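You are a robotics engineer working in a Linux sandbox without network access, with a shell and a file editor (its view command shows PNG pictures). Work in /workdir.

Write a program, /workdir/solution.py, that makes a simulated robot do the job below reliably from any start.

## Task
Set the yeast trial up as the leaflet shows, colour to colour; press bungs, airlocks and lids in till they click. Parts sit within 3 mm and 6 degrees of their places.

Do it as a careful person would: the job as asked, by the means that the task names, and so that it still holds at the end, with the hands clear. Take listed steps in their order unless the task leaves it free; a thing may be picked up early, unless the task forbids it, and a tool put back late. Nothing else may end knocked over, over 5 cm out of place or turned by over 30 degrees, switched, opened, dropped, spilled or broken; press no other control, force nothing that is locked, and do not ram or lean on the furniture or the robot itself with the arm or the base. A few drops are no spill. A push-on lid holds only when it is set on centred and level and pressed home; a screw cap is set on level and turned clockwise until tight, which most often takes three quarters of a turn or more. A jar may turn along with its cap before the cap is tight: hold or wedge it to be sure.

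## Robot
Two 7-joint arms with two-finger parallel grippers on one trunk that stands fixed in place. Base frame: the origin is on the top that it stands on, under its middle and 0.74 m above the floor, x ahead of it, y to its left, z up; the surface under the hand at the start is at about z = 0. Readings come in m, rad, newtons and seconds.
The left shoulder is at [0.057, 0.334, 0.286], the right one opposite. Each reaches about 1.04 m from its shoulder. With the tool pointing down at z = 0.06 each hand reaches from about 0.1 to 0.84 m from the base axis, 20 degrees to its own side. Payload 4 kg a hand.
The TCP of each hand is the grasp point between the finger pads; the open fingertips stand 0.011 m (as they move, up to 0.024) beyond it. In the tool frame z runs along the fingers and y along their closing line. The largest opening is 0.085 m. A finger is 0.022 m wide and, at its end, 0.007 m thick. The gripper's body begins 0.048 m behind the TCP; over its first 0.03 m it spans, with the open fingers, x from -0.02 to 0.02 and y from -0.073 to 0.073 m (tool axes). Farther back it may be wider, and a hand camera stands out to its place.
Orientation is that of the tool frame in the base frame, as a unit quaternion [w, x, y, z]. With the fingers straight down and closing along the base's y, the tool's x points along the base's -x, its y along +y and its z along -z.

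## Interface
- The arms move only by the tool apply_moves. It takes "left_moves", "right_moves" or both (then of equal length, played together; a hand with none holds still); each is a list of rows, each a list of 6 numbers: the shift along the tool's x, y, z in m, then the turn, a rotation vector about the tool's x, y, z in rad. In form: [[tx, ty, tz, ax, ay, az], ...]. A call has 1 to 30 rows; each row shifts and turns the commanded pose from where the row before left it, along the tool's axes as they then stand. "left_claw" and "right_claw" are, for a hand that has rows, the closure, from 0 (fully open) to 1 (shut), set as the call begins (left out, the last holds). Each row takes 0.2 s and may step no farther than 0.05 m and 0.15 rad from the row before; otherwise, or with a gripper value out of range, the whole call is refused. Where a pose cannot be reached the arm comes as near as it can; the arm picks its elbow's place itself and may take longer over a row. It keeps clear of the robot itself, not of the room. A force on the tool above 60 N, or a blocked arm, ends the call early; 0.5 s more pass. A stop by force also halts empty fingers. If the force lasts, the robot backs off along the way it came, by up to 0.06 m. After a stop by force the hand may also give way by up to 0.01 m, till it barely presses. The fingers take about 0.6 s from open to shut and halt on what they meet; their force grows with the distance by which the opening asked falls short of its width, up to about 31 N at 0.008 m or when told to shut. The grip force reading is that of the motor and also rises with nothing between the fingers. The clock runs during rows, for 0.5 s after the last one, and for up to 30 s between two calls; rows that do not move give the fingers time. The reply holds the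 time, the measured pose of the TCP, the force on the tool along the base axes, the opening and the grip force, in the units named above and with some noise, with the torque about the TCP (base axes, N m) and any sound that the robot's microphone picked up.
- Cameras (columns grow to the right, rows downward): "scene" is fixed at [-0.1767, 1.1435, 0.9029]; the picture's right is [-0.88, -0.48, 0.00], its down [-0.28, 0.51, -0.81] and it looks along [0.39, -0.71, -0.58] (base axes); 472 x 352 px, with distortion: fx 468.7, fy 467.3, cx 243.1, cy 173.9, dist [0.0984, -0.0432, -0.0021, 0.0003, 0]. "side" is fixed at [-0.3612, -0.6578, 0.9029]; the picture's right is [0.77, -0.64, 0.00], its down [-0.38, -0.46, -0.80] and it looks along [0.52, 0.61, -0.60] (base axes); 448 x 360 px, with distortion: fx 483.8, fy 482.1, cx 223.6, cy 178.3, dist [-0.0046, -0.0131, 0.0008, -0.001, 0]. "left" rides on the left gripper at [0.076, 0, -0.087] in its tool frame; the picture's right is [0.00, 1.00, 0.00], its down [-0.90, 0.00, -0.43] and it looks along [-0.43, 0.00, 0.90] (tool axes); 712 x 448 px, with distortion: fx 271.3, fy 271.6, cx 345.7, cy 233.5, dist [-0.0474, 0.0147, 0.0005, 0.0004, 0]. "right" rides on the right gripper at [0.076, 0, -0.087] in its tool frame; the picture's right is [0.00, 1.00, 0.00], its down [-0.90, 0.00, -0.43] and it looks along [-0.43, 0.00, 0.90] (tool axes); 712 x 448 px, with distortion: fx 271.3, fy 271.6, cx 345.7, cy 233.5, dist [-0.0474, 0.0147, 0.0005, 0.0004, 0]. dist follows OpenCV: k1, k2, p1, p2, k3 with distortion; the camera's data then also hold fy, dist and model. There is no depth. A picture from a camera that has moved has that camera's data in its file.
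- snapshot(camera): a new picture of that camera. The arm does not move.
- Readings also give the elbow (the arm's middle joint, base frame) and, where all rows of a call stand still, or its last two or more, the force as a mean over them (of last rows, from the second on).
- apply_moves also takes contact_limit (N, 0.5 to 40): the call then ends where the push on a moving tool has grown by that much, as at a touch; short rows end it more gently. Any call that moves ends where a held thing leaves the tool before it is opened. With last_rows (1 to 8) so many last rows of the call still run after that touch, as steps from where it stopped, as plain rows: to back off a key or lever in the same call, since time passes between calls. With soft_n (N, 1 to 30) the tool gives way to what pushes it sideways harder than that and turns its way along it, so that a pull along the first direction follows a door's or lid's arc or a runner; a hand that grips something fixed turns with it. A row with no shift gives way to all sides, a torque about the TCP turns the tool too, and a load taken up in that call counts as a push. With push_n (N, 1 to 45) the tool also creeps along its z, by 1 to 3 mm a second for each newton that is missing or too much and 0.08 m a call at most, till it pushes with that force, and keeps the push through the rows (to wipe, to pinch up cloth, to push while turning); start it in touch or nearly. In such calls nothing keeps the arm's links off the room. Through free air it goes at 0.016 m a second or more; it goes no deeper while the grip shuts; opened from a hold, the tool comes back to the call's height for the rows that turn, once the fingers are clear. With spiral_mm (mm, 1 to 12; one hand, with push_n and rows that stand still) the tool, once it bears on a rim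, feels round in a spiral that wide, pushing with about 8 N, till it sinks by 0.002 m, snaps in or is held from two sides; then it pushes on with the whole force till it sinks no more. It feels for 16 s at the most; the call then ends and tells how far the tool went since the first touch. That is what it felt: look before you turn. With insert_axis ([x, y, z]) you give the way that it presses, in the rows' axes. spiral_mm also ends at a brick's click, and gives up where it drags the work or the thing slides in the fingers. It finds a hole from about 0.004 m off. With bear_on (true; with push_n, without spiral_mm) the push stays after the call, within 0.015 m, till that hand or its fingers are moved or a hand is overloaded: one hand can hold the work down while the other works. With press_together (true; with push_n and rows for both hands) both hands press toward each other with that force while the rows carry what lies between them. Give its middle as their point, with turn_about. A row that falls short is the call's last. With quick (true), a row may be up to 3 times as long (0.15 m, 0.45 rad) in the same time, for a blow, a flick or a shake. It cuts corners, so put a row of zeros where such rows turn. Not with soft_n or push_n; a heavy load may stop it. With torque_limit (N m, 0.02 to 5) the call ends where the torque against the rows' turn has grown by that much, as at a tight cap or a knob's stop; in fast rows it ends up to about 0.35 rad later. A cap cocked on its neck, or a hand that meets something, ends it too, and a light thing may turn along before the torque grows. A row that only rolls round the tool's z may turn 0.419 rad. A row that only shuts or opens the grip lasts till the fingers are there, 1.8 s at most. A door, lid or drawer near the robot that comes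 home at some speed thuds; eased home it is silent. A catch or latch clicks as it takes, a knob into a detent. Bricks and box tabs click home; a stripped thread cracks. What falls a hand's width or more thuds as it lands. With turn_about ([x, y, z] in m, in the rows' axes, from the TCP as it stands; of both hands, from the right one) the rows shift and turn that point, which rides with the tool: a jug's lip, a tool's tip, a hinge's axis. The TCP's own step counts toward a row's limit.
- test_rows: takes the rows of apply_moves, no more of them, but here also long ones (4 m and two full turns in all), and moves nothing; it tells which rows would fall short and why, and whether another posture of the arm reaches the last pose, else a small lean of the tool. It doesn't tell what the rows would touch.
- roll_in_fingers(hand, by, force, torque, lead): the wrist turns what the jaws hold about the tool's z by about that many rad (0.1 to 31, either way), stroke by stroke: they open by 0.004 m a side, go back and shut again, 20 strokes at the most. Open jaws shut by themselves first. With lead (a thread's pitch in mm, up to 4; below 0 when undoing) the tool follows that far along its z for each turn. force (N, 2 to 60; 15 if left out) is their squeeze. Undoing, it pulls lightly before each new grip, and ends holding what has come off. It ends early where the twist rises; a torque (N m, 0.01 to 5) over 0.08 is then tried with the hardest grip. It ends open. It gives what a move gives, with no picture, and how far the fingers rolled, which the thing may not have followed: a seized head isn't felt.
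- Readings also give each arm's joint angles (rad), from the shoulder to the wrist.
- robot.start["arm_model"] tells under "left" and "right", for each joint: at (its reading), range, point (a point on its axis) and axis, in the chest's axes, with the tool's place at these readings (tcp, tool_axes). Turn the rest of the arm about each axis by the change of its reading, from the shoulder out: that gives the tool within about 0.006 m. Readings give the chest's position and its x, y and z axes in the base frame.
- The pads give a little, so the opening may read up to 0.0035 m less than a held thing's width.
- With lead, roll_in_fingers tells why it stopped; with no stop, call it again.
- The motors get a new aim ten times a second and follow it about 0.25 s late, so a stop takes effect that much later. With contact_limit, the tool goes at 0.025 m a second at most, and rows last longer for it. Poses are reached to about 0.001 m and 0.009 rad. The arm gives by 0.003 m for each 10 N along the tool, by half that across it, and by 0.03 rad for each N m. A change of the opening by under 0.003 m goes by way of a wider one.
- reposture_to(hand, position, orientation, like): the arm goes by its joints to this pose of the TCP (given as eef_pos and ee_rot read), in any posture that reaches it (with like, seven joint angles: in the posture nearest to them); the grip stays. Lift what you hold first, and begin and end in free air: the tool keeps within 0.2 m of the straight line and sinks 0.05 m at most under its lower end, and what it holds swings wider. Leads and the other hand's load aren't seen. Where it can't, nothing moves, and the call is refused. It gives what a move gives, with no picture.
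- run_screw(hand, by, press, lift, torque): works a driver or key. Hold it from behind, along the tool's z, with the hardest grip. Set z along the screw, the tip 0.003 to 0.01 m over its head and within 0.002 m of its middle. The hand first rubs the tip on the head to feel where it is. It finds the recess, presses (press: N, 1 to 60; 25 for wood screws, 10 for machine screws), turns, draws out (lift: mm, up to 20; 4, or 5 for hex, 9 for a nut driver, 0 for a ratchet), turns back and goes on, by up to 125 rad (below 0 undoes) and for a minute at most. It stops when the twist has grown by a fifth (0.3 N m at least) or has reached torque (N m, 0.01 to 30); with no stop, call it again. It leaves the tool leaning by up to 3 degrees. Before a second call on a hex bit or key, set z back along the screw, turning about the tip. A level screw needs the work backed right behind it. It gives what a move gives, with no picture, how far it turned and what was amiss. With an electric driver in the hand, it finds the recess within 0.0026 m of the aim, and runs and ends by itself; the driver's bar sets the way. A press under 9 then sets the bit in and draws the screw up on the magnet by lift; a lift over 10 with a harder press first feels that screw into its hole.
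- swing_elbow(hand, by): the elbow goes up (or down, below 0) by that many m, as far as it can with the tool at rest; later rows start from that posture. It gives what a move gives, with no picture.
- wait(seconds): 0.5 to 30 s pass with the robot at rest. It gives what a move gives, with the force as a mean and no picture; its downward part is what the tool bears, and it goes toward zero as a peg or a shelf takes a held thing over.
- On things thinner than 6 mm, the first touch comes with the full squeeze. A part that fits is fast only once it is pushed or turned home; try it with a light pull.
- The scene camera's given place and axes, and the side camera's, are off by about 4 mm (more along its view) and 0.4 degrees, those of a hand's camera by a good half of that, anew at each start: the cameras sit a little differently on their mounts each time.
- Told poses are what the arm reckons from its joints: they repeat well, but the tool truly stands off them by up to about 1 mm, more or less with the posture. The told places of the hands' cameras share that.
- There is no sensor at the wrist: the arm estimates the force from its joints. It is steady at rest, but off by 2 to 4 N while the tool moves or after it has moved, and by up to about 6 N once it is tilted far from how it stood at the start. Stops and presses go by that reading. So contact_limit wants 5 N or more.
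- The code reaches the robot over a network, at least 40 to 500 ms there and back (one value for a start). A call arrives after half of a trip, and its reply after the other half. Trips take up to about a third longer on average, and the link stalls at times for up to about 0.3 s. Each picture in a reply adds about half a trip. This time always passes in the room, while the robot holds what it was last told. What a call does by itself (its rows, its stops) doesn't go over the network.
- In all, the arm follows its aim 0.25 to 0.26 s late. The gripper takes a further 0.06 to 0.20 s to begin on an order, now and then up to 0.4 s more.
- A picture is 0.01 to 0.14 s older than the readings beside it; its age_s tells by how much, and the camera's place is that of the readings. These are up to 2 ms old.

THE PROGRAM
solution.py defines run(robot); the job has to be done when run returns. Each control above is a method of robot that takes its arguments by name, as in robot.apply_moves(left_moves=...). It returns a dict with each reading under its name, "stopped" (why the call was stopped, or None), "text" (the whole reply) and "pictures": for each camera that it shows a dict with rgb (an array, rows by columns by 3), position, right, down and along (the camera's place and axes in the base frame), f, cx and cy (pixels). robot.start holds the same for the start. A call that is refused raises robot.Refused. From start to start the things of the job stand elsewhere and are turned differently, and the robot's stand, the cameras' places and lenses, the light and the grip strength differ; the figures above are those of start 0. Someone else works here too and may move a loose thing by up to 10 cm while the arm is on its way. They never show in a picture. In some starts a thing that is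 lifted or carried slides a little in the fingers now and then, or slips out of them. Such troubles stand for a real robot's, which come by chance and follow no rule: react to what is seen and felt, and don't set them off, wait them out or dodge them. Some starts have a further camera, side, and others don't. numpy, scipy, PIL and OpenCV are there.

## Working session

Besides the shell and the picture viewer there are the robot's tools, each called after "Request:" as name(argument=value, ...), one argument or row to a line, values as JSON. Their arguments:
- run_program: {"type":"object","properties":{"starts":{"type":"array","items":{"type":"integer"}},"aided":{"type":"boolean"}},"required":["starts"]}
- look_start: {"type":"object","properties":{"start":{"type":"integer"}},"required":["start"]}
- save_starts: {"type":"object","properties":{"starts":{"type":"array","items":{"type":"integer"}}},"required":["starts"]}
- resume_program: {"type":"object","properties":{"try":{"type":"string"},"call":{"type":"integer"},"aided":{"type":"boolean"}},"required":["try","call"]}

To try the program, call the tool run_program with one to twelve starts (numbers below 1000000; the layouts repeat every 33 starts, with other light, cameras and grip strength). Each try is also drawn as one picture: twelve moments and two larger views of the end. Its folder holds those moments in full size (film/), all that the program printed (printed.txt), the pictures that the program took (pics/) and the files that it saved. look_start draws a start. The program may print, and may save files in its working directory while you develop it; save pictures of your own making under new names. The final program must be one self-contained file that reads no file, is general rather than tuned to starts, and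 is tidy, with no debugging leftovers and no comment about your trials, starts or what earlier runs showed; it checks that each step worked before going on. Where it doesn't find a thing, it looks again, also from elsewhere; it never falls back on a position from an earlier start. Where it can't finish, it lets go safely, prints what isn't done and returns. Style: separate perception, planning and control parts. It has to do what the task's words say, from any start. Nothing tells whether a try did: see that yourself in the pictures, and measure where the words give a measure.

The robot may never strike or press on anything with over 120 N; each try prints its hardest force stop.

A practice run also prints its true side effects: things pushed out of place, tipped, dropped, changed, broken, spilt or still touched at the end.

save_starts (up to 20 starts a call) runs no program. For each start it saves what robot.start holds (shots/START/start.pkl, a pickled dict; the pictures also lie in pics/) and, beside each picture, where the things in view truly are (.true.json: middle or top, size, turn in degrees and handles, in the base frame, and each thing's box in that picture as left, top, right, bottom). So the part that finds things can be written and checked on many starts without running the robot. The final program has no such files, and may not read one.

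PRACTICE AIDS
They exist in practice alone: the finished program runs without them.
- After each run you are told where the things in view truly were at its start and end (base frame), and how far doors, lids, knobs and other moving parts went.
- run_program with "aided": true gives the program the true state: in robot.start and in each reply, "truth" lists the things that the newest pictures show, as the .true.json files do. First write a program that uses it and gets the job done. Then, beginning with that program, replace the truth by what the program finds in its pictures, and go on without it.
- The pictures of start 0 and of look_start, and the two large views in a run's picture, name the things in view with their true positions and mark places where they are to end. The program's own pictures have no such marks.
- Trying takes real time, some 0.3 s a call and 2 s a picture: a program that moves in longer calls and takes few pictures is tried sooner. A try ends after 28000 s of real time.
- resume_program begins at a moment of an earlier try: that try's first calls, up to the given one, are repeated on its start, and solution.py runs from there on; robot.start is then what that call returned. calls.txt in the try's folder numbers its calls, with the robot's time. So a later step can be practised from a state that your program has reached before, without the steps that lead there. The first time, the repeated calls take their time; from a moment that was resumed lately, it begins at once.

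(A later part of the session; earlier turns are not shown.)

```bash
cd /workdir; wc -l src/*.py; cat src/a_geometry.py src/a2_model.py src/a3_scene.py
```

```text
   147 src/a2_model.py
    56 src/a3_scene.py
   197 src/a_geometry.py
   200 src/b1_pictures.py
   365 src/b2_finding.py
   132 src/b3_eyes.py
   128 src/c1_kinematics.py
   362 src/c2_planner.py
   221 src/d2_hands.py
   201 src/d_control.py
   215 src/e_job.py
  2224 total
"""Set up the yeast trial: bottles, bungs, airlocks, bells and lids, colour to colour.

The file has five parts: geometry and the model of the workplace, perception,
planning, control, and the job itself.  Lengths are in metres and poses are
4 x 4 matrices in the base frame.  A part's frame has its origin at the end that
points down in the finished trial, and its z axis points to the other end.
"""
import functools
import heapq
import itertools
from dataclasses import dataclass, field

import cv2
import numpy as np

# =============================================================================
# Geometry
# =============================================================================

X, Y, Z = np.eye(3)
HANDS = ("left", "right")


def other_hand(hand):
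    return HANDS[1 - HANDS.index(hand)]


def norm(v):
    return np.linalg.norm(v, axis=-1)


def unit(v):
    v = np.asarray(v, float)
    return v / np.maximum(norm(v), 1e-12)[..., None]


def dot(a, b):
    return np.sum(a * b, axis=-1)


def heading(angle):
    return np.stack([np.cos(angle), np.sin(angle), np.zeros_like(angle)], axis=-1)


def frame(origin, z=Z, x=None):
    """Pose(s) with this origin and z axis, and an x axis as near to x as can be."""
    z = unit(z)
    if x is None:
        x = np.where(np.abs(z[..., :1]) < 0.9, X, Y)
    origin, z, x = np.broadcast_arrays(np.asarray(origin, float), z, x)
    x = unit(x - z * dot(x, z)[..., None])
    pose = np.zeros(origin.shape[:-1] + (4, 4))
    pose[..., :3, :] = np.stack([x, np.cross(z, x), z, origin], axis=-1)
    pose[..., 3, 3] = 1
    return pose


def invert(pose):
    return np.linalg.inv(pose)


def transform(pose, points):
    return points @ np.swapaxes(pose[..., :3, :3], -1, -2) + pose[..., None, :3, 3]


def shifted(pose, by):
    """The pose moved along the base axes."""
    out = np.array(pose)
    out[..., :3, 3] += by
    return out


def backed(pose, distance):
    """The pose drawn back along its own z axis."""
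    return shifted(pose, -distance * pose[..., :3, 2])


def turned(pose, by, about):
    """The pose turned by a rotation vector about a point, both in the base frame."""
    rotation = rotation_matrix(by)
    out = np.array(pose)
    out[..., :3, :3] = rotation @ pose[..., :3, :3]
    out[..., :3, 3] = about + (rotation @ (pose[..., :3, 3] - about)[..., None])[..., 0]
    return out


def spins(count):
    """Evenly spaced turns about the z axis."""
    return frame(np.zeros(3), Z, heading(np.arange(count) * 2 * np.pi / count))


def rotation_matrix(vector):
    angle = norm(vector)[..., None, None]
    skew = np.cross(np.eye(3), unit(vector)[..., None, :])
    return np.eye(3) + np.sin(angle) * skew + (1 - np.cos(angle)) * skew @ skew


def rotation_vector(r):
    v = 0.5 * np.stack([r[..., 2, 1] - r[..., 1, 2], r[..., 0, 2] - r[..., 2, 0],
                        r[..., 1, 0] - r[..., 0, 1]], axis=-1)
    return unit(v) * np.arctan2(norm(v), 0.5 * (np.trace(r, axis1=-2, axis2=-1) - 1))[..., None]


def separation(a, b):
    """Distance and angle between two poses."""
    turn = np.swapaxes(a[..., :3, :3], -1, -2) @ b[..., :3, :3]
    return norm(a[..., :3, 3] - b[..., :3, 3]), norm(rotation_vector(turn))


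def angle_between(a, b):
    return np.arctan2(norm(np.cross(a, b)), dot(a, b))


def motion(old, new, point):
    """The least motion that takes a point on the z axis of one pose, and that axis, to the other's."""
    start, end = (transform(pose, point[None])[0] for pose in (old, new))
    turn = unit(np.cross(old[:3, 2], new[:3, 2])) * angle_between(old[:3, 2], new[:3, 2])
    return shifted(turned(np.eye(4), turn, start), end - start)


def line(a, b, step, turn=0.14):
    """Poses on the straight way from a (left out) to b."""
    distance, angle = separation(a, b)
    count = int(max(1, np.ceil(distance / step), np.ceil(angle / turn)))
    share = np.arange(1, count + 1)[:, None] / count
    spin = rotation_vector(a[:3, :3].T @ b[:3, :3])
    poses = np.tile(a, (count, 1, 1))
    poses[:, :3, :3] = a[:3, :3] @ rotation_matrix(share * spin)
    poses[:, :3, 3] += share * (b[:3, 3] - a[:3, 3])
    return poses


@dataclass
class Solid:
    """A box, or a cylinder along its z axis, given by its middle and half sizes."""
    pose: np.ndarray
    half: tuple
    round: bool = False

    @classmethod
    def box(cls, pose, low, high):
        low, high = np.array(low), np.array(high)
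        return cls(pose @ frame((low + high) / 2), tuple((high - low) / 2))

    @classmethod
    def rod(cls, a, b, radius):
        a, b = np.asarray(a, float), np.asarray(b, float)
        return cls(frame((a + b) / 2, b - a), (radius, radius, norm(b - a) / 2), True)

    def hull(self):
        """Points on its edges, close enough together to stand for it in a picture."""
        across, along = np.linspace(-1, 1, 9), np.linspace(-1, 1, 25)
        if self.round:
            ring = heading(np.arange(16) * np.pi / 8)
            points = (ring + along[:, None, None] * Z).reshape(-1, 3)
        else:
            points = np.array([np.roll([a, b, t], k) for a in (-1, 1) for b in (-1, 1)
                               for t in across for k in range(3)])
        return transform(self.pose, points * self.half)

    def distance(self, points):
        local = np.abs((points - self.pose[:3, 3]) @ self.pose[:3, :3])
        if self.round:
            local[..., 0] = local[..., 1] = np.hypot(local[..., 0], local[..., 1])
        over = (local - self.half)[..., int(self.round):]
        return norm(np.maximum(over, 0)) + np.minimum(over.max(axis=-1), 0)

    def hides(self, eye, points):
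        """Which of the points lie behind it, seen from the eye."""
        start = (eye - self.pose[:3, 3]) @ self.pose[:3, :3]
        ways = (points - eye) @ self.pose[:3, :3] + 1e-12
        ends = np.array([(sign * np.array(self.half) - start) / ways for sign in (-1, 1)])
        enter, leave = ends.min(axis=0).max(axis=-1), ends.max(axis=0).min(axis=-1)
        if self.round:
            square = dot(ways[:, :2], ways[:, :2])
            middle = -(ways[:, :2] @ start[:2]) / square
            chord = middle ** 2 - (start[:2] @ start[:2] - self.half[0] ** 2) / square
            chord = np.sqrt(np.maximum(chord, 0))
            enter, leave = np.maximum(enter, middle - chord), np.minimum(leave, middle + chord)
        return np.maximum(enter, 0) < np.minimum(leave, 0.99)


def clearance(centres, radii, solids, enough=0.03):
    """Smallest gap between each set of spheres (..., k, 3) and the solids."""
    points = centres.reshape(-1, 3)
    radii = np.broadcast_to(radii, centres.shape[:-1]).ravel()
    gaps = np.full(len(points), enough)
    squares = dot(points, points)
    for solid in solids if len(points) else ():
        middle = solid.pose[:3, 3]
        reach = norm(np.array(solid.half)) + enough + radii
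        near = np.flatnonzero(squares - 2 * points @ middle + middle @ middle < reach ** 2)
        if len(near):
            gaps[near] = np.minimum(gaps[near], solid.distance(points[near]) - radii[near])
    return gaps.reshape(centres.shape[:-1]).min(axis=-1)


# =============================================================================
# The parts and the workplace
# =============================================================================

COLOURS = ("red", "yellow", "blue")
STEPS = ("bottle", "bung", "airlock", "bell", "lid")
CARRIERS = {"bung": "bottle", "airlock": "bung", "bell": "airlock", "lid": "airlock"}


class Shape:
    """A body of revolution.  The profile runs from the foot to the top as (height, radius,
    surface of the next stretch) in mm; a surface is "tint", "label", "clear" or "hole"."""

    def __init__(self, profile, blocks, seat, depth):
        self.heights, self.radii = np.array([row[:2] for row in profile], float).T / 1000
        self.surfaces = np.array([row[2] for row in profile[:-1]])
        self.length, self.radius = self.heights[-1], self.radii.max()
        self.long = bool(self.length > 0.05)
        self.blocks = np.array(blocks) / 1000    # cylinders around it: from, to, radius
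        self.seat = seat / 1000                  # its foot over the bottle's, once it is home
        self.depth = depth / 1000                # how far it goes into what carries it
        self.normals = unit(np.stack([np.diff(self.heights), -np.diff(self.radii)], axis=1))

    def solids(self, pose):
        return [Solid.rod(*transform(pose, np.outer([low, high], Z)), radius)
                for low, high, radius in self.blocks]

    def spheres(self, pose):
        """Spheres that fill it, and points on its rims as spheres of no size."""
        ring, rows = heading(np.arange(12) * np.pi / 6), []
        for low, high, radius in self.blocks:
            rows += [(*(radius * way + height * Z), 0) for way in ring for height in (low, high)]
            if high - low > 2 * radius:
                heights = np.linspace(low + radius, high - radius, 2 + int((high - low - 2 * radius) / (0.7 * radius)))
                rows += [(0, 0, height, radius) for height in heights]
        rows = np.array(rows)
        return np.hstack([transform(pose, rows[:, :3]), rows[:, 3:]])


SHAPES = {
    "bottle": Shape([(0, 0, "juice"), (0, 27, "juice"), (4, 28, "juice"), (40, 28.3, "label"),
                     (74.5, 28.3, "juice"), (86, 28, "clear"), (95.5, 25.3, "clear"), (103.5, 21, "clear"),
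                     (114, 16.2, "clear"), (135, 16.2, "clear"), (135, 0, "")],
                    blocks=[(0, 94, 28), (94, 108, 25), (108, 135, 16.5)], seat=0, depth=30),
    "bung": Shape([(0, 0, "tint"), (0, 10.2, "tint"), (30, 13.5, "tint"), (30, 4.3, "hole"),
                   (30, 0, "")],
                  blocks=[(0, 30, 13.5)], seat=119, depth=16),
    "airlock": Shape([(0, 0, "tint"), (0, 3.7, "tint"), (20, 3.7, "tint"), (20, 7.4, "tint"),
                      (24.5, 7.4, "tint"), (31, 15.87, "tint"), (37, 15.87, "clear"), (88, 15.87, "clear"),
                      (88, 0, "")],
                     blocks=[(0, 20, 4), (20, 27, 10), (27, 88, 16)], seat=129, depth=20),
    "bell": Shape([(0, 0, "clear"), (0, 9.8, "clear"), (36, 9.8, "clear"), (36, 0, "")],
                  blocks=[(0, 36, 10)], seat=166, depth=22),
    "lid": Shape([(0, 0, "tint"), (0, 18.8, "tint"), (13, 18.8, "tint"), (13, 0, "")],
                 blocks=[(0, 13, 19)], seat=207, depth=10),
}


@dataclass(eq=False)
class Part:
    kind: str
    colour: str
    pose: np.ndarray
    placed: str = None                           # the colour of the stack that it is fitted into
    views: list = field(default_factory=list)    # pictures that show it where it now is

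    @property
    def shape(self):
        return SHAPES[self.kind]

    @property
    def axis(self):
        return self.pose[:3, 2]

    @property
    def middle(self):
        return self.pose[:3, 3] + self.axis * self.shape.length / 2

    @property
    def top(self):
        return self.pose[:3, 3] + self.axis * self.shape.length

    @property
    def leans(self):
        """Whether it neither stands nor lies level."""
        return 0.16 < abs(self.axis[2]) < 0.99

    def solids(self):
        return self.shape.solids(self.pose)


class Bench:
    """The fixed furniture, in the frame of the bottle holder: x away from the robot."""

    BOARD_TOP, HOLE_FLOOR, HOLDER_TOP = 0.012, 0.020, 0.050
    HOLE_PITCH, HOLE_RADIUS = 0.092, 0.0295
    BOARD = (-0.225, -0.43, -0.05), (0.105, 0.43, BOARD_TOP)
    TABLE = (-0.47, -0.6, -0.05), (0.33, 0.6, 0.0)

    def __init__(self, pose):
        self.pose = pose
        self.ground = Solid.box(pose, (-1, -1.5, -0.2), (0.4, 1.5, 0.0))
        self.board = Solid.box(pose, *self.BOARD)
        self.table = Solid.box(pose, *self.TABLE)
        self.holder = Solid.box(pose, (-0.046, -0.145, 0), (0.046, 0.145, self.HOLDER_TOP))
        self.sockets = [Solid.box(pose, (0.027, y - 0.013, 0), (0.053, y + 0.013, 0.035))
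                        for y in (-0.2, -0.28, -0.36)]
        leaflet = pose @ frame([0.122, 0, 0.1], [0.193, 0, 0.265], X)
        self.stand = [Solid.box(pose, (0.121, -0.237, 0.087), (0.33, 0.237, 0.104)),
                      Solid.box(pose, (0.132, 0.217, 0), (0.33, 0.233, 0.09)),
                      Solid.box(pose, (0.132, -0.233, 0), (0.33, -0.217, 0.09)),
                      Solid.box(leaflet, (-0.006, -0.237, 0.005), (0.025, 0.237, 0.345))]
        self.room = [Solid.box(pose, (0.32, -1.5, 0), (0.6, 1.5, 1.5)),         # wall
                     Solid.box(pose, (0.11, -1.5, 0.65), (0.6, -0.11, 1.5)),    # shelves on it
                     Solid.box(pose, (-0.5, -1.5, 0), (0.6, -0.605, 0.2))]      # next worktop
        self.furniture = [self.holder, *self.sockets, *self.stand]

    def solids(self):
        return [self.ground, self.board, *self.furniture, *self.room]

    def hole(self, index):
        """Pose of a bottle that stands in a hole; they count from the left."""
        return self.pose @ frame([0, (1 - index) * self.HOLE_PITCH, self.HOLE_FLOOR])

    def height(self, points):
        """Height of the table, or the board on it, under these points."""
        return np.where(self.board.distance(points * [1, 1, 0]) < 0, self.BOARD_TOP, 0.0)

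    def off_board(self, points):
        """How far these points are outside the board's edge, and the way away from it."""
        gap, ahead, left = (self.board.distance(points * [1, 1, 0] + 1e-4 * way) for way in (0 * Z, X, Y))
        return gap, unit(np.stack([ahead - gap, left - gap, 0 * gap], axis=-1))


CAMERA_POST = [Solid.rod([0, 0, 0], [0, 0, 0.055], 0.054),
               Solid.box(np.eye(4), (-0.115, -0.03, 0.05), (0.058, 0.03, 0.12)),
               Solid.rod([-0.01, 0, 0.12], [-0.2, 0, 0.75], 0.03)]

FULL_OPENING = 0.085
CAMERA_MOUNT = frame([0.0757, 0, -0.0875], [-0.4303, 0, 0.9027], Y)


def fingertip_reach(opening):
    """How far the fingertips stand beyond the TCP; the fingers close on an arc."""
    return np.sqrt(0.05715 ** 2 - (opening / 2 - 0.0051) ** 2) - 0.0322


class Scene:
    """What is known of the workplace."""

    # Until the bench is found: a layer of parts, and a leaflet and shelves all along the wall.
    UNSEEN = [Solid.box(np.eye(4), (0.08, -1, -0.1), (1, 1, 0.16)),
              Solid.box(np.eye(4), (0.46, -1.5, 0.65), (1, 0.1, 1.5)),
              Solid.box(frame([0.44, 0, 0.1], [0.193, 0, 0.265], X), (0, -1, 0), (0.3, 1, 0.35)),
              Solid.box(np.eye(4), (0.66, -1.5, 0), (1, 1.5, 1.5))]

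    def __init__(self):
        self.bench = None
        self.order = COLOURS    # of the holes, from the left
        self.parts = []
        self.ghosts = []        # solids to be kept clear of that are no known part

    def solids(self, but=()):
        if self.bench is None:
            return list(self.UNSEEN)
        return self.bench.solids() + self.ghosts + [solid for part in self.parts if part not in but
                                                    for solid in part.solids()]

    def loose(self, kind=None):
        return [part for part in self.parts if not part.placed and kind in (None, part.kind)]

    def missing(self, kind):
        """The colours of the parts of this kind whose place isn't known; bells have none."""
        known = [part.colour for part in self.parts if part.kind == kind]
        return [None] * (3 - len(known)) if kind == "bell" else [colour for colour in COLOURS if colour not in known]

    def fitted(self, kind, colour):
        return next((part for part in self.parts if (part.kind, part.placed) == (kind, colour)), None)

    def carrier(self, kind, colour):
        """The part that this one is fitted into; None for a bottle."""
        return self.fitted(CARRIERS.get(kind), colour)

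    def mouth(self, kind, colour):
        """The middle of the opening that takes this part."""
        if kind == "bottle":
            return self.bench.hole(self.order.index(colour))[:3, 3] + SHAPES[kind].depth * Z
        return self.carrier(kind, colour).top

    def seat(self, kind, colour):
        """Where this part is when the hand lets go of it."""
        return frame(self.mouth(kind, colour) - SHAPES[kind].depth * Z)

    def stack(self, point):
        """The fitted parts under a point."""
        return [part for part in self.parts if part.placed and norm((part.middle - point)[:2]) < 0.03]

    def finished_stacks(self):
        """The room that the trial takes up once it is complete."""
        return [solid for index in range(3) for shape in SHAPES.values()
                for solid in shape.solids(shifted(self.bench.hole(index), shape.seat * Z))]
```

```bash
cd /workdir; cat src/c1_kinematics.py src/c2_planner.py
```

```text
# =============================================================================
# Planning
# =============================================================================


def finger_spheres(opening):
    """Spheres (x, y, z, radius) in the tool frame that stand for the fingers and their links."""
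    side, tip = opening / 2, fingertip_reach(opening)
    rows = [(x, side + y, tip, 0) for x in (-0.011, -0.004, 0.004, 0.011) for y in (0, 0.007)]
    rows += [(x, side + y, tip - back, 0) for x in (-0.011, 0.011) for y in (0, 0.012) for back in (0.007, 0.02)]
    rows += [(x, side + 0.007, tip - back, 0.007) for x in (-0.005, 0.005) for back in (0.012, 0.024, 0.036)]
    joint = np.array([0, side + 0.018, tip - 0.053, 0.013])
    knuckle = np.array([0, *(np.interp(opening, (0, 0.048, 0.085), values) for values in
                             ((0.048, 0.054, 0.055), (-0.064, -0.076, -0.087))), 0.014])
    links = np.linspace(joint, knuckle, 3)
    rows += [*links, *(link + (x, 0.005, 0, -0.005) for link in links for x in (-0.008, 0.008))]
    rows += [(x, side + 0.002, tip - 0.052, 0.01) for x in (-0.01, 0.01)]
    return np.vstack([rows, np.array(rows) * [1, -1, 1, 1]])


HAND_SPHERES = np.array([
    (0, -0.022, -0.08, 0.022), (0, 0, -0.08, 0.022), (0, 0.022, -0.08, 0.022),                  # palm
    (0, 0, -0.115, 0.042), (0, 0, -0.15, 0.046), (0, 0, -0.19, 0.05), (0, 0, -0.23, 0.05),      # wrist
    (0.082, 0, -0.1, 0.026), (0.05, 0, -0.118, 0.022), (-0.037, 0, -0.1, 0.026),                # camera
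    (0.05, -0.022, -0.175, 0.036), (0.05, 0.022, -0.175, 0.036)])


class Arm:
    """Kinematics of one arm.  The methods work on whole batches of postures."""

    LINK_RADIUS = 0.06

    def __init__(self, start, hand):
        model = start["arm_model"][hand]
        chest = np.array(start["chest axes"], float)
        origin = np.array(start["chest position"])
        self.zero = np.array(model["at"])
        self.low, self.high = np.array(model["range"]).T
        self.points = np.array(model["point"]) @ chest + origin
        self.axes = unit(np.array(model["axis"]) @ chest)
        tool_axes = np.array(model["tool_axes"]) @ chest
        self.tool = frame(np.array(model["tcp"]) @ chest + origin, tool_axes[2], tool_axes[0])
        self.skews = np.array([np.cross(np.eye(3), axis) for axis in self.axes])
        self.foot = self.points[0] * [1, 1, 0]
        self.rest = np.array([0, 0.35, 0, 1.5, 0, 1.3, 0])

    def forward(self, q):
        """Tool poses, and a point on each joint's axis with that axis."""
        change = np.atleast_2d(q) - self.zero
        sin, cos = np.sin(change)[..., None, None], np.cos(change)[..., None, None]
        turns = np.eye(3) + sin * self.skews + (1 - cos) * (self.skews @ self.skews)
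        pose = np.tile(np.eye(4), (len(change), 1, 1))
        points, axes = np.empty((2, len(change), 7, 3))
        for i in range(7):
            points[:, i] = pose[:, :3, :3] @ self.points[i] + pose[:, :3, 3]
            axes[:, i] = pose[:, :3, :3] @ self.axes[i]
            pose[:, :3, :3] = pose[:, :3, :3] @ turns[:, i]
            pose[:, :3, 3] = points[:, i] - pose[:, :3, :3] @ self.points[i]
        return pose @ self.tool, points, axes

    def solve(self, q, goals, rounds=6, any_roll=False):
        """Postures near q for these poses, by least joint motion, and which were reached."""
        q = np.array(np.broadcast_to(q, (len(goals), 7)))
        for i in range(rounds + 1):
            pose, points, axes = self.forward(q)
            if any_roll:
                turn = np.cross(pose[:, :3, 2], goals[:, :3, 2])
                turn = unit(turn) * angle_between(pose[:, :3, 2], goals[:, :3, 2])[:, None]
            else:
                turn = rotation_vector(goals[:, :3, :3] @ np.swapaxes(pose[:, :3, :3], 1, 2))
            error = np.hstack([goals[:, :3, 3] - pose[:, :3, 3], turn])
            if i == rounds or np.all(np.abs(error) < 2e-4):
                break
            rates = np.concatenate([np.cross(axes, pose[:, None, :3, 3] - points), axes], axis=2)
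            square = np.swapaxes(rates, 1, 2) @ rates + 0.02 ** 2 * np.eye(6)
            step = (rates @ np.linalg.solve(square, error[..., None]))[..., 0]
            q += step * np.minimum(1, 0.4 / (np.abs(step).max(axis=1, keepdims=True) + 1e-9))
            q[:, :6] = np.clip(q[:, :6], self.low[:6], self.high[:6])
        if any_roll:
            roll = np.arctan2(dot(np.cross(pose[:, :3, 0], goals[:, :3, 0]), axes[:, 6]),
                              dot(pose[:, :3, 0], goals[:, :3, 0]))
            q[:, 6] = (q[:, 6] + roll + np.pi) % (2 * np.pi) - np.pi
        return q, (norm(error) < 0.002) & (self.room(q) > 0.04)

    def posture(self, goals):
        """The elbow-up postures for these poses, and which were reached."""
        return self.solve(self.rest, goals, rounds=20, any_roll=True)

    def follow(self, q, poses):
        """The postures that one arm passes as it tracks the poses, or None where it can't."""
        postures = []
        for pose in poses:
            q, reached = self.solve(q, pose[None])
            if not reached[0]:
                return None
            postures.append(q[0])
        return np.array(postures)

    def alike(self, a, b):
        """Whether two postures for one pose have the elbow and the wrist about the same."""
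        elbows = self.forward([a, b])[1][:, 3]
        return norm(elbows[0] - elbows[1]) < 0.07 and np.abs(a - b)[3:].max() < 0.45

    def room(self, q):
        """How far the nearest joint is from its limit; a stretched elbow counts as one."""
        return np.minimum(np.minimum(q - self.low, self.high - q).min(axis=-1), q[..., 3] - 0.25)

    def link_centres(self, points):
        """Centres of spheres along the upper arm, the forearm and the wrist."""
        spans = ((1, 3, (0.45, 0.63, 0.82)), (3, 5, (0, 0.2, 0.4, 0.6, 0.8)), (5, 6, (0, 0.35)))
        return np.stack([points[:, a] + share * (points[:, b] - points[:, a])
                         for a, b, shares in spans for share in shares], axis=1)

    def column(self):
        return Solid.rod(self.foot, self.foot + 0.34 * Z, 0.052)

    def solids(self, q):
        """The arm with its hand, as an obstacle."""
        (pose,), (points,), _ = self.forward(q)
        tcp, along = pose[:3, 3], pose[:3, 2]
        links = [Solid.rod(points[a] - 0.05 * unit(points[b] - points[a]),
                           points[b] + 0.05 * unit(points[b] - points[a]), self.LINK_RADIUS)
                 for a, b in ((1, 3), (3, 5))]
        return links + [Solid.rod(points[5], tcp - 0.1 * along, self.LINK_RADIUS),
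                        Solid.box(pose, (-0.06, -0.078, -0.21), (0.105, 0.078, -0.045)),
                        Solid.box(pose, (-0.02, -0.075, -0.05), (0.02, 0.075, 0.026))]


@dataclass
class Holds:
    """The ways to grip one kind of part, as poses of the tool in the part's frame."""
    poses: np.ndarray
    widths: np.ndarray
    costs: np.ndarray          # for carrying the part at all
    fitting_costs: np.ndarray  # on top of that, for fitting it into its place
    shut: np.ndarray           # spheres of the fingers as they hold it
    open: np.ndarray           # and as they just clear it


# For each kind: heights of the pads' lowest corner on the part, and the tool's best tilt
# from the part's axis.  At a positive tilt the camera is on the side of the part's foot.
GRIP_HEIGHTS = {"bottle": (0.116, 0.050), "bung": (0.019, 0.011, 0.004), "airlock": (0.047, 0.060, 0.034, -0.005),
                "bell": (0.025, 0.016, 0.009), "lid": (0.0025, -0.004)}
BEST_TILT = {"bottle": 0, "bung": 0, "airlock": 45, "bell": 0, "lid": 0}
# For pressing a fitted part again: how high the pads' front corners are on it, and how far past its axis.
PINCHES = {"bung": (0.0275, 0.003), "airlock": (0.055, 0.01), "lid": (0.012, 0.01)}
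PAD_WIDTH, PAD_LENGTH = 0.022, 0.037
FINGER_SLACK = 0.0045
DEBUG=0


@functools.cache
def holds_for(kind):
    shape, rows = SHAPES[kind], []
    along = np.arange(0.0005, shape.length, 0.001)
    tilts = [sign * tilt for tilt in (15, 30, 45, 60, 75, 90, 110, 130) for sign in (1, -1)]
    for degrees, low, beside in itertools.product([0] + tilts, GRIP_HEIGHTS[kind], (0, 0.0035, 0.007)):
        tilt = np.radians(abs(degrees))
        x, z = np.array([np.cos(tilt), 0, -np.sin(tilt)]), np.array([-np.sin(tilt), 0, -np.cos(tilt)])
        corner = (beside + np.interp(abs(degrees), (0, 45, 90, 130), (0.011, 0, -0.009, 0.003))) * X + low * Z
        tips = corner - PAD_WIDTH / 2 * x
        offsets = along[:, None] * Z - tips
        touched = along[(np.abs(offsets @ x) < PAD_WIDTH / 2) & (np.abs(offsets @ z + PAD_LENGTH / 2) < PAD_LENGTH / 2)]
        if len(touched) < 7:
            continue
        width = 2 * np.interp(touched, shape.heights[1:-1], shape.radii[1:-1]).max()
        pose = frame(tips - fingertip_reach(width) * z, z, x * (1 if degrees >= 0 else -1))
        if clearance(transform(pose, HAND_SPHERES[:, :3]), HAND_SPHERES[:, 3], shape.solids(np.eye(4))) < 0.006:
            continue
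        cost = 0.15 * max(0, 10 - len(touched)) + 40 * beside + 0.002 * abs(degrees) + 0.1 * (degrees < 0)
        fitting = (abs(degrees - BEST_TILT[kind]) / 60) ** 2 + 0.5 * (degrees < 0)
        if kind == "airlock" and degrees < 30:
            fitting += 3    # its stem would be out of the camera's sight
        rows.append((pose, width, cost, fitting, finger_spheres(width), finger_spheres(width + 2 * FINGER_SLACK)))
    return Holds(*(np.array(column) for column in zip(*rows)))


@dataclass
class Transfer:
    """One carry: the tool poses at which a hand takes a part and lets go of it."""
    hand: str
    take: np.ndarray
    leave: np.ndarray
    goal: np.ndarray    # the part's pose as it is let go
    width: float
    cost: float
    final: bool


class Planner:
    """Finds grips, viewpoints and ways for the arms that keep clear of everything known."""

    HOVER, LIFT = 0.09, 0.008
    SPINS = spins(24)

    def __init__(self, arms, scene):
        self.arms, self.scene = arms, scene
        self.random = np.random.default_rng(0)

    # ---- clearance

    def surroundings(self, hand, but=(), other_joints=None):
        """Solids around a hand; the other arm counts as parked unless its joints are given."""
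        other = other_hand(hand)
        if other_joints is None:
            other_joints = self.parking(other)[1]
        return (self.scene.solids(but) + CAMERA_POST + [self.arms[other].column()]
                + self.arms[other].solids(other_joints))

    def arm_gap(self, hand, q, solids):
        arm = self.arms[hand]
        return clearance(arm.link_centres(arm.forward(q)[1]), arm.LINK_RADIUS, solids)

    def hand_gap(self, hand, poses, spheres, solids, enough=0.03):
        return clearance(transform(poses, spheres[..., :3]), spheres[..., 3],
                         solids + [self.arms[hand].column()], enough)

    def gap(self, hand, q, spheres, solids):
        """Clearance of the whole arm with the spheres that ride on its tool."""
        poses = self.arms[hand].forward(q)[0]
        return np.minimum(self.hand_gap(hand, poses, spheres, solids), self.arm_gap(hand, q, solids))

    # ---- ways

    @functools.cache
    def parking(self, hand):
        side = np.sign(self.arms[hand].foot[1])
        pose = frame(self.arms[hand].foot + [0.15, side * 0.26, 0.38], -Z, X + 1.7 * side * Y)
        return pose, self.arms[hand].posture(pose[None])[0][0]

    def joint_line(self, hand, start, end, step):
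        """Postures from start to end, so close that the tool moves by a step or a row's turn."""
        poses = self.arms[hand].forward(np.linspace(start, end, 25))[0]
        distance, angle = separation(poses[:-1], poses[1:])
        return np.linspace(start, end, 2 + int(24 * max(distance.max() / step, angle.max() / (3.3 * step))))

    def route(self, hand, start, goal, spheres, solids):
        """A clear chain of (pose, posture) from the joints at the start to the goal pose, or None."""
        arm = self.arms[hand]
        here = arm.forward(start)[0][0]
        stops = [goal]
        for pose in (here, goal):
            upright = frame(pose[:3, 3], -Z, pose[:3, 0] - pose[:3, 2] * pose[2, 0])
            inward = arm.foot + 0.3 * unit((pose[:3, 3] - arm.foot) * [1, 1, 0])
            stops += [shifted(pose, rise * Z) for rise in (0.05, 0.11, 0.19)]
            stops += [backed(pose, 0.06), shifted(pose, [-0.1, 0, 0]), shifted(pose, [-0.1, 0, 0.12]),
                      shifted(upright, max(0.05, 0.38 - pose[2, 3]) * Z)]
            stops += [frame(inward + height * Z, -Z, upright[:3, 0]) for height in (0.29, 0.4)]
        for _ in range(3):
            chain = self._shortest_chain(hand, start, np.array(stops), spheres, solids)
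            if chain:
                return chain
            picks = np.array(stops)[self.random.integers(len(stops), size=25)]
            stops += list(shifted(picks, self.random.normal([-0.02, 0, 0.02], 0.07, (len(picks), 3))))
        return None

    def _shortest_chain(self, hand, start, stops, spheres, solids):
        """The shortest way to the first of the stops, by any of the others."""
        arm, wanted = self.arms[hand], 0.02
        postures, reached = arm.posture(stops)
        if not reached[0]:
            return None
        stops = np.concatenate([arm.forward(start)[0], stops[reached]])
        postures = np.vstack([start, postures[reached]])
        gaps = self.gap(hand, postures, spheres, solids)
        margins = np.minimum(wanted, gaps - 0.003)
        usable = {k for k in range(1, len(stops)) if k == 1 or gaps[k] > min(wanted, gaps[:2].min())}
        distances = separation(stops[:, None], stops)[0]
        lengths = 0.05 + np.maximum(distances, 0.15 * np.abs(postures[:, None] - postures).max(axis=-1))

        def clear(a, b):
            """Near an end that is close to something, the way may be as close as that end."""
            path = self.joint_line(hand, postures[a], postures[b], 0.015)
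            gain = 0.004 * np.arange(len(path))
            needed = np.minimum(margins[a] + gain, margins[b] + gain[::-1])
            needed = np.minimum(needed, np.clip(margins[[a, b]].min() + 0.008, 0.012, wanted))
            return np.all(self.gap(hand, path, spheres, solids) >= needed)
        queue, done = [(0.0, 0.0, [0])], set()
        while queue:
            _, length, chain = heapq.heappop(queue)
            last = chain[-1]
            if last in done or (last and not clear(*chain[-2:])):
                continue
            if last == 1:
                return [(stops[k], postures[k]) for k in chain[1:]]
            done.add(last)
            for k in usable - done:
                total = length + lengths[last, k]
                heapq.heappush(queue, (total + (k != 1) * lengths[k, 1], total, chain + [k]))
        return None

    def viewpoint(self, hand, start, eyes, target, spheres, solids):
        """Of the tool poses that look at the target from one of the eyes, a near and clear one
        that has the picture's long side along the table."""
        eyes = np.atleast_2d(eyes)
        cameras = (frame(eyes, target - eyes)[:, None] @ spins(12)).reshape(-1, 4, 4)
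        poses = turned(cameras, -0.18 * cameras[:, :3, 0], cameras[:, :3, 3]) @ invert(CAMERA_MOUNT)
        postures, reached = self.arms[hand].posture(poses)
        costs = (0.3 * np.abs(postures - start).max(axis=1) + poses[:, 2, 2] - 3 * np.abs(poses[:, 1, 1])
                 + 0.5 * np.repeat(np.arange(len(eyes)), 12) / len(eyes))
        reached &= (self.gap(hand, postures, spheres, solids) > 0.025) & (self.arms[hand].room(postures) > 0.15)
        return poses[reached][costs[reached].argmin()] if reached.any() else None

    def step_aside(self, hand, tool, spheres, solids):
        """A clear pose nearby from which the camera looks past the held part at what is under it."""
        camera = (tool @ CAMERA_MOUNT)[:3, 3] - tool[:3, 3]
        for share in (1, 0.6):
            pose = shifted(tool, share * (-0.05 * unit(camera * [1, 1, 0]) + 0.015 * Z))
            postures, reached = self.arms[hand].posture(line(tool, pose, 0.02))
            if reached.all() and self.arms[hand].room(postures).min() > 0.1 and self.gap(hand, postures, spheres, solids).min() > 0.012:
                return pose
        return None

    # ---- grips

    def access(self, hand, part, pose, wanted=True, final=False, but=()):
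        """For each hold, the cost and the tool pose of its best use on the part at this pose:
        to come up to it with open fingers and carry it off, or the other way round."""
        holds, arm = holds_for(part.kind), self.arms[hand]
        stack = self.scene.stack(pose[:3, 3]) if final else []
        ground, board, *others = self.surroundings(hand, (part, *but, *stack))
        bearing = [ground, board] + [solid for below in stack for solid in below.solids()]
        solids = bearing + others
        pose = frame(pose[:3, 3], pose[:3, 2], Z + 0.01 * X)
        index = np.flatnonzero(np.broadcast_to(wanted, holds.costs.shape))
        tools = ((pose @ self.SPINS) @ holds.poses[index, None]).reshape(-1, 4, 4)
        index = np.repeat(index, len(self.SPINS))
        costs = 1.5 * np.abs(tools[:, 2, 1]) + 0.5 * (1 + tools[:, 2, 2]) ** 2

        def require(margins, comfort=1e-9):
            nonlocal index, tools, costs
            keep = margins > 0
            if DEBUG: print(hand,len(keep),keep.sum(),margins.max(initial=-9).round(4))
            costs = costs + 1.5 * (1 - ramp(margins, 0, comfort)) ** 2
            index, tools, costs = index[keep], tools[keep], costs[keep]

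        def margin(poses, fingers):
            return np.minimum(self.hand_gap(hand, poses, fingers[index], others, 0.012) - 0.002,
                              0.5 * (self.hand_gap(hand, poses, HAND_SPHERES, solids) - 0.005)).min(axis=0)

        require(0.55 - np.maximum(tools[:, 2, 2], np.abs(tools[:, 2, 1])))
        require(self.hand_gap(hand, tools, holds.shut[index], bearing, 0.003) - 0.0012)
        require(margin(tools[None], holds.open))
        require(margin(np.stack([backed(tools, back) for back in (0, 0.015, 0.03, 0.06, self.HOVER)]), holds.open), 0.009)
        way_out = margin(np.stack([shifted(tools, rise * Z) for rise in (0.015, 0.035, 0.06)]), holds.shut)
        if not final:
            slanting = np.stack([backed(shifted(tools, self.LIFT * Z), back) for back in (0, 0.02, 0.04, 0.07)])
            carried = self.hand_gap(hand, slanting @ invert(tools), part.shape.spheres(pose), others, 0.012).min(axis=0)
            way_out = np.maximum(way_out, np.minimum(margin(slanting, holds.shut), carried - 0.002))
        require(way_out, 0.004)
        for back, rise in ((0, 0), (self.HOVER, 0), (0, 0.06)):
            if len(index):
                postures, reached = arm.posture(shifted(backed(tools, back), rise * Z))
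                margins = np.minimum(10 * (self.arm_gap(hand, postures, solids) - 0.008), arm.room(postures) - 0.12)
                costs = costs + 0.01 * np.square(postures[:, 6])
                require(np.where(reached, margins, -1), 0.15)
        best_costs, best_tools = np.full(len(holds.costs), np.inf), np.zeros((len(holds.costs), 4, 4))
        order = np.argsort(-costs)
        best_costs[index[order]], best_tools[index[order]] = costs[order], tools[order]
        return best_costs, best_tools

    def takes(self, part, pose, but=()):
        """For each hand, what it costs to take the part with each hold, and the tool poses."""
        holds = holds_for(part.kind)
        options = {}
        for hand in HANDS:
            costs, tools = self.access(hand, part, pose, but=but)
            if part.kind == "bottle":    # it would swing in a grip far to the side of its middle
                lever = norm((tools[:, :3, 3] - transform(pose, 0.055 * Z[None]))[:, :2])
                costs = np.where(lever > 0.035, np.inf, costs)
            options[hand] = costs + holds.costs, tools
        return options

    def carry(self, part, takes, goal, final):
        """The cheapest way to bring the part to the goal in one grip, or None."""
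        holds, best = holds_for(part.kind), None
        for hand, (costs, tools) in takes.items():
            if np.isfinite(costs).any():
                leave_costs, leaves = self.access(hand, part, goal, np.isfinite(costs), final)
                total = costs + leave_costs + final * holds.fitting_costs
                k = total.argmin()
                if np.isfinite(total[k]) and (best is None or total[k] < best.cost):
                    best = Transfer(hand, tools[k], leaves[k], leaves[k] @ invert(holds.poses[k]),
                                    holds.widths[k], total[k], final)
        return best

    def free_spots(self, part):
        """Points on the board with room around them, the best first."""
        bench = self.scene.bench
        low, high = np.array(bench.BOARD)
        points = transform(bench.pose, grid(low + 0.04, high - 0.035, 0.015).reshape(-1, 3))
        fixed = [*bench.furniture, *CAMERA_POST, *(arm.column() for arm in self.arms.values())]
        loose = [solid for other in self.scene.parts if other is not part for solid in other.solids()]
        room = np.minimum(clearance((points + 0.03 * Z)[:, None], 0, loose, 0.075),
                          clearance((points + 0.03 * Z)[:, None], 0, fixed, 0.11) - 0.035)
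        scores = room - 0.08 * norm(points - bench.pose[:3, 3] + 0.12 * X)
        scores[room < part.shape.radius + 0.02] = -np.inf
        spots = []
        while np.isfinite(scores.max()) and len(spots) < 4:
            spots.append(points[scores.argmax()])
            scores[norm(points - spots[-1]) < 0.11] = -np.inf
        return spots

    def put_down(self, part, takes, onward, good_enough):
        """The best way to set the part down in the open, or None; onward(pose) is the cost
        of what then remains to be done with it."""
        bench, best, least = self.scene.bench, None, np.inf
        for lying in (False, True)[part.kind == "airlock":]:
            for spot in self.free_spots(part):
                for yaw in (-np.pi / 2, np.pi / 2, np.pi, 0) if lying else (None,):
                    goal = resting_poses(part.kind, bench, spot[None], yaw if yaw is None else np.array([yaw]))[0]
                    if lying and clearance(part.shape.spheres(goal)[:, :3], 0,
                                           self.scene.solids((part,))[2:]) < 0.012:
                        continue
                    transfer = self.carry(part, takes, goal, False)
                    if transfer and transfer.cost < least:
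                        transfer.cost += onward(goal) + 2 * (lying and part.kind != "airlock")
                        if transfer.cost < least:
                            best, least = transfer, transfer.cost
                        if least < good_enough:
                            return best
            if best:
                break
        return best

    def unload(self, hand, part, held, width):
        """A way to set down the part in the hand, by the known hold that is most like its own."""
        holds, own = holds_for(part.kind), invert(held)
        unlike = (norm(holds.poses[:, 2, :3] - own[2, :3]) + 30 * np.abs(holds.poses[:, 2, 3] - own[2, 3]))
        costs = np.where(unlike <= np.sort(unlike)[3], unlike, np.inf)
        return self.put_down(part, {hand: (costs, holds.poses)}, lambda pose: 0, 3)

    def next_transfer(self, part, seat):
        """The next carry toward the part's seat: straight there, or to a better place first."""
        takes = self.takes(part, part.pose)
        direct = self.carry(part, takes, seat, True)
        unavoidable = min(costs.min() for costs, _ in takes.values())
        if not np.isfinite(unavoidable) or (direct and direct.cost < unavoidable + 2.5):
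            return direct

        def onward(pose):
            transfer = self.carry(part, self.takes(part, pose), seat, True)
            return 1.5 + transfer.cost if transfer else 20.0
        staged = self.put_down(part, takes, onward, unavoidable + 3)
        return staged if staged and (direct is None or staged.cost < direct.cost) else direct

    def pinch(self, part):
        """A hand, a tool pose and an opening by which the pads' corners take a fitted part
        from the side, between its carrier and what it carries."""
        height, beyond = PINCHES[part.kind]
        hold = frame(np.zeros(3), -X - Z, X - Z)
        corner = height * Z - beyond * X
        hold = backed(shifted(hold, corner + PAD_WIDTH / 2 * hold[:3, 0]), fingertip_reach(2 * part.shape.radius))
        tools = (frame(part.pose[:3, 3]) @ self.SPINS @ (hold @ spins(2))[:, None]).reshape(-1, 4, 4)
        opening, best, most = 2 * part.shape.radius + 0.022, (None, None), 0.01
        spheres = np.vstack([HAND_SPHERES, finger_spheres(opening)])
        for hand, arm in self.arms.items():
            solids, margins = self.surroundings(hand, self.scene.stack(part.middle)), []
            for back in (0, self.HOVER):
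                postures, reached = arm.posture(backed(tools, back))
                margins += [reached * self.gap(hand, postures, spheres, solids), 0.05 * arm.room(postures)]
            margins = np.min(margins, axis=0)
            if margins.max() > most:
                best, most = (hand, tools[margins.argmax()]), margins.max()
        return *best, opening

    def take_cost(self, part, pose, but=()):
        return min(costs.min() for costs, _ in self.takes(part, pose, but).values())

    def widest_opening(self, hand, part, tool, width, stack=()):
        """How far the fingers may open around the part at this tool pose and on the way to it."""
        solids = self.surroundings(hand, (part, *stack))[2:]
        floor = self.scene.solids()[:2]
        way = np.array([backed(tool, back) for back in (0, 0.015, 0.03, 0.06, self.HOVER)])
        for slack in (0.012, 0.009, 0.0065):
            fingers = finger_spheres(min(FULL_OPENING, width + 2 * slack))
            if self.hand_gap(hand, way, fingers, solids).min() > 0.006 and self.hand_gap(hand, tool, fingers, floor) > 0.002:
                return min(FULL_OPENING, width + 2 * slack)
        return width + 2 * FINGER_SLACK

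    def way_out(self, hand, part, pose, tool, width):
        """The tool poses by which a part at this pose is lifted clear: straight up if there is room."""
        solids = self.surroundings(hand, (part,))[2:]
        spheres = np.vstack([HAND_SPHERES, finger_spheres(width), part.shape.spheres(invert(tool) @ pose)])
        lifted = shifted(tool, self.LIFT * Z)
        ways = [np.array([shifted(tool, rise * Z) for rise in (self.LIFT, 0.02, 0.04, 0.06)]),
                np.array([backed(lifted, back) for back in (0, 0.02, 0.045, 0.07)])]
        return max(ways, key=lambda way: self.hand_gap(hand, way[1:], spheres, solids, 0.008).min())
```

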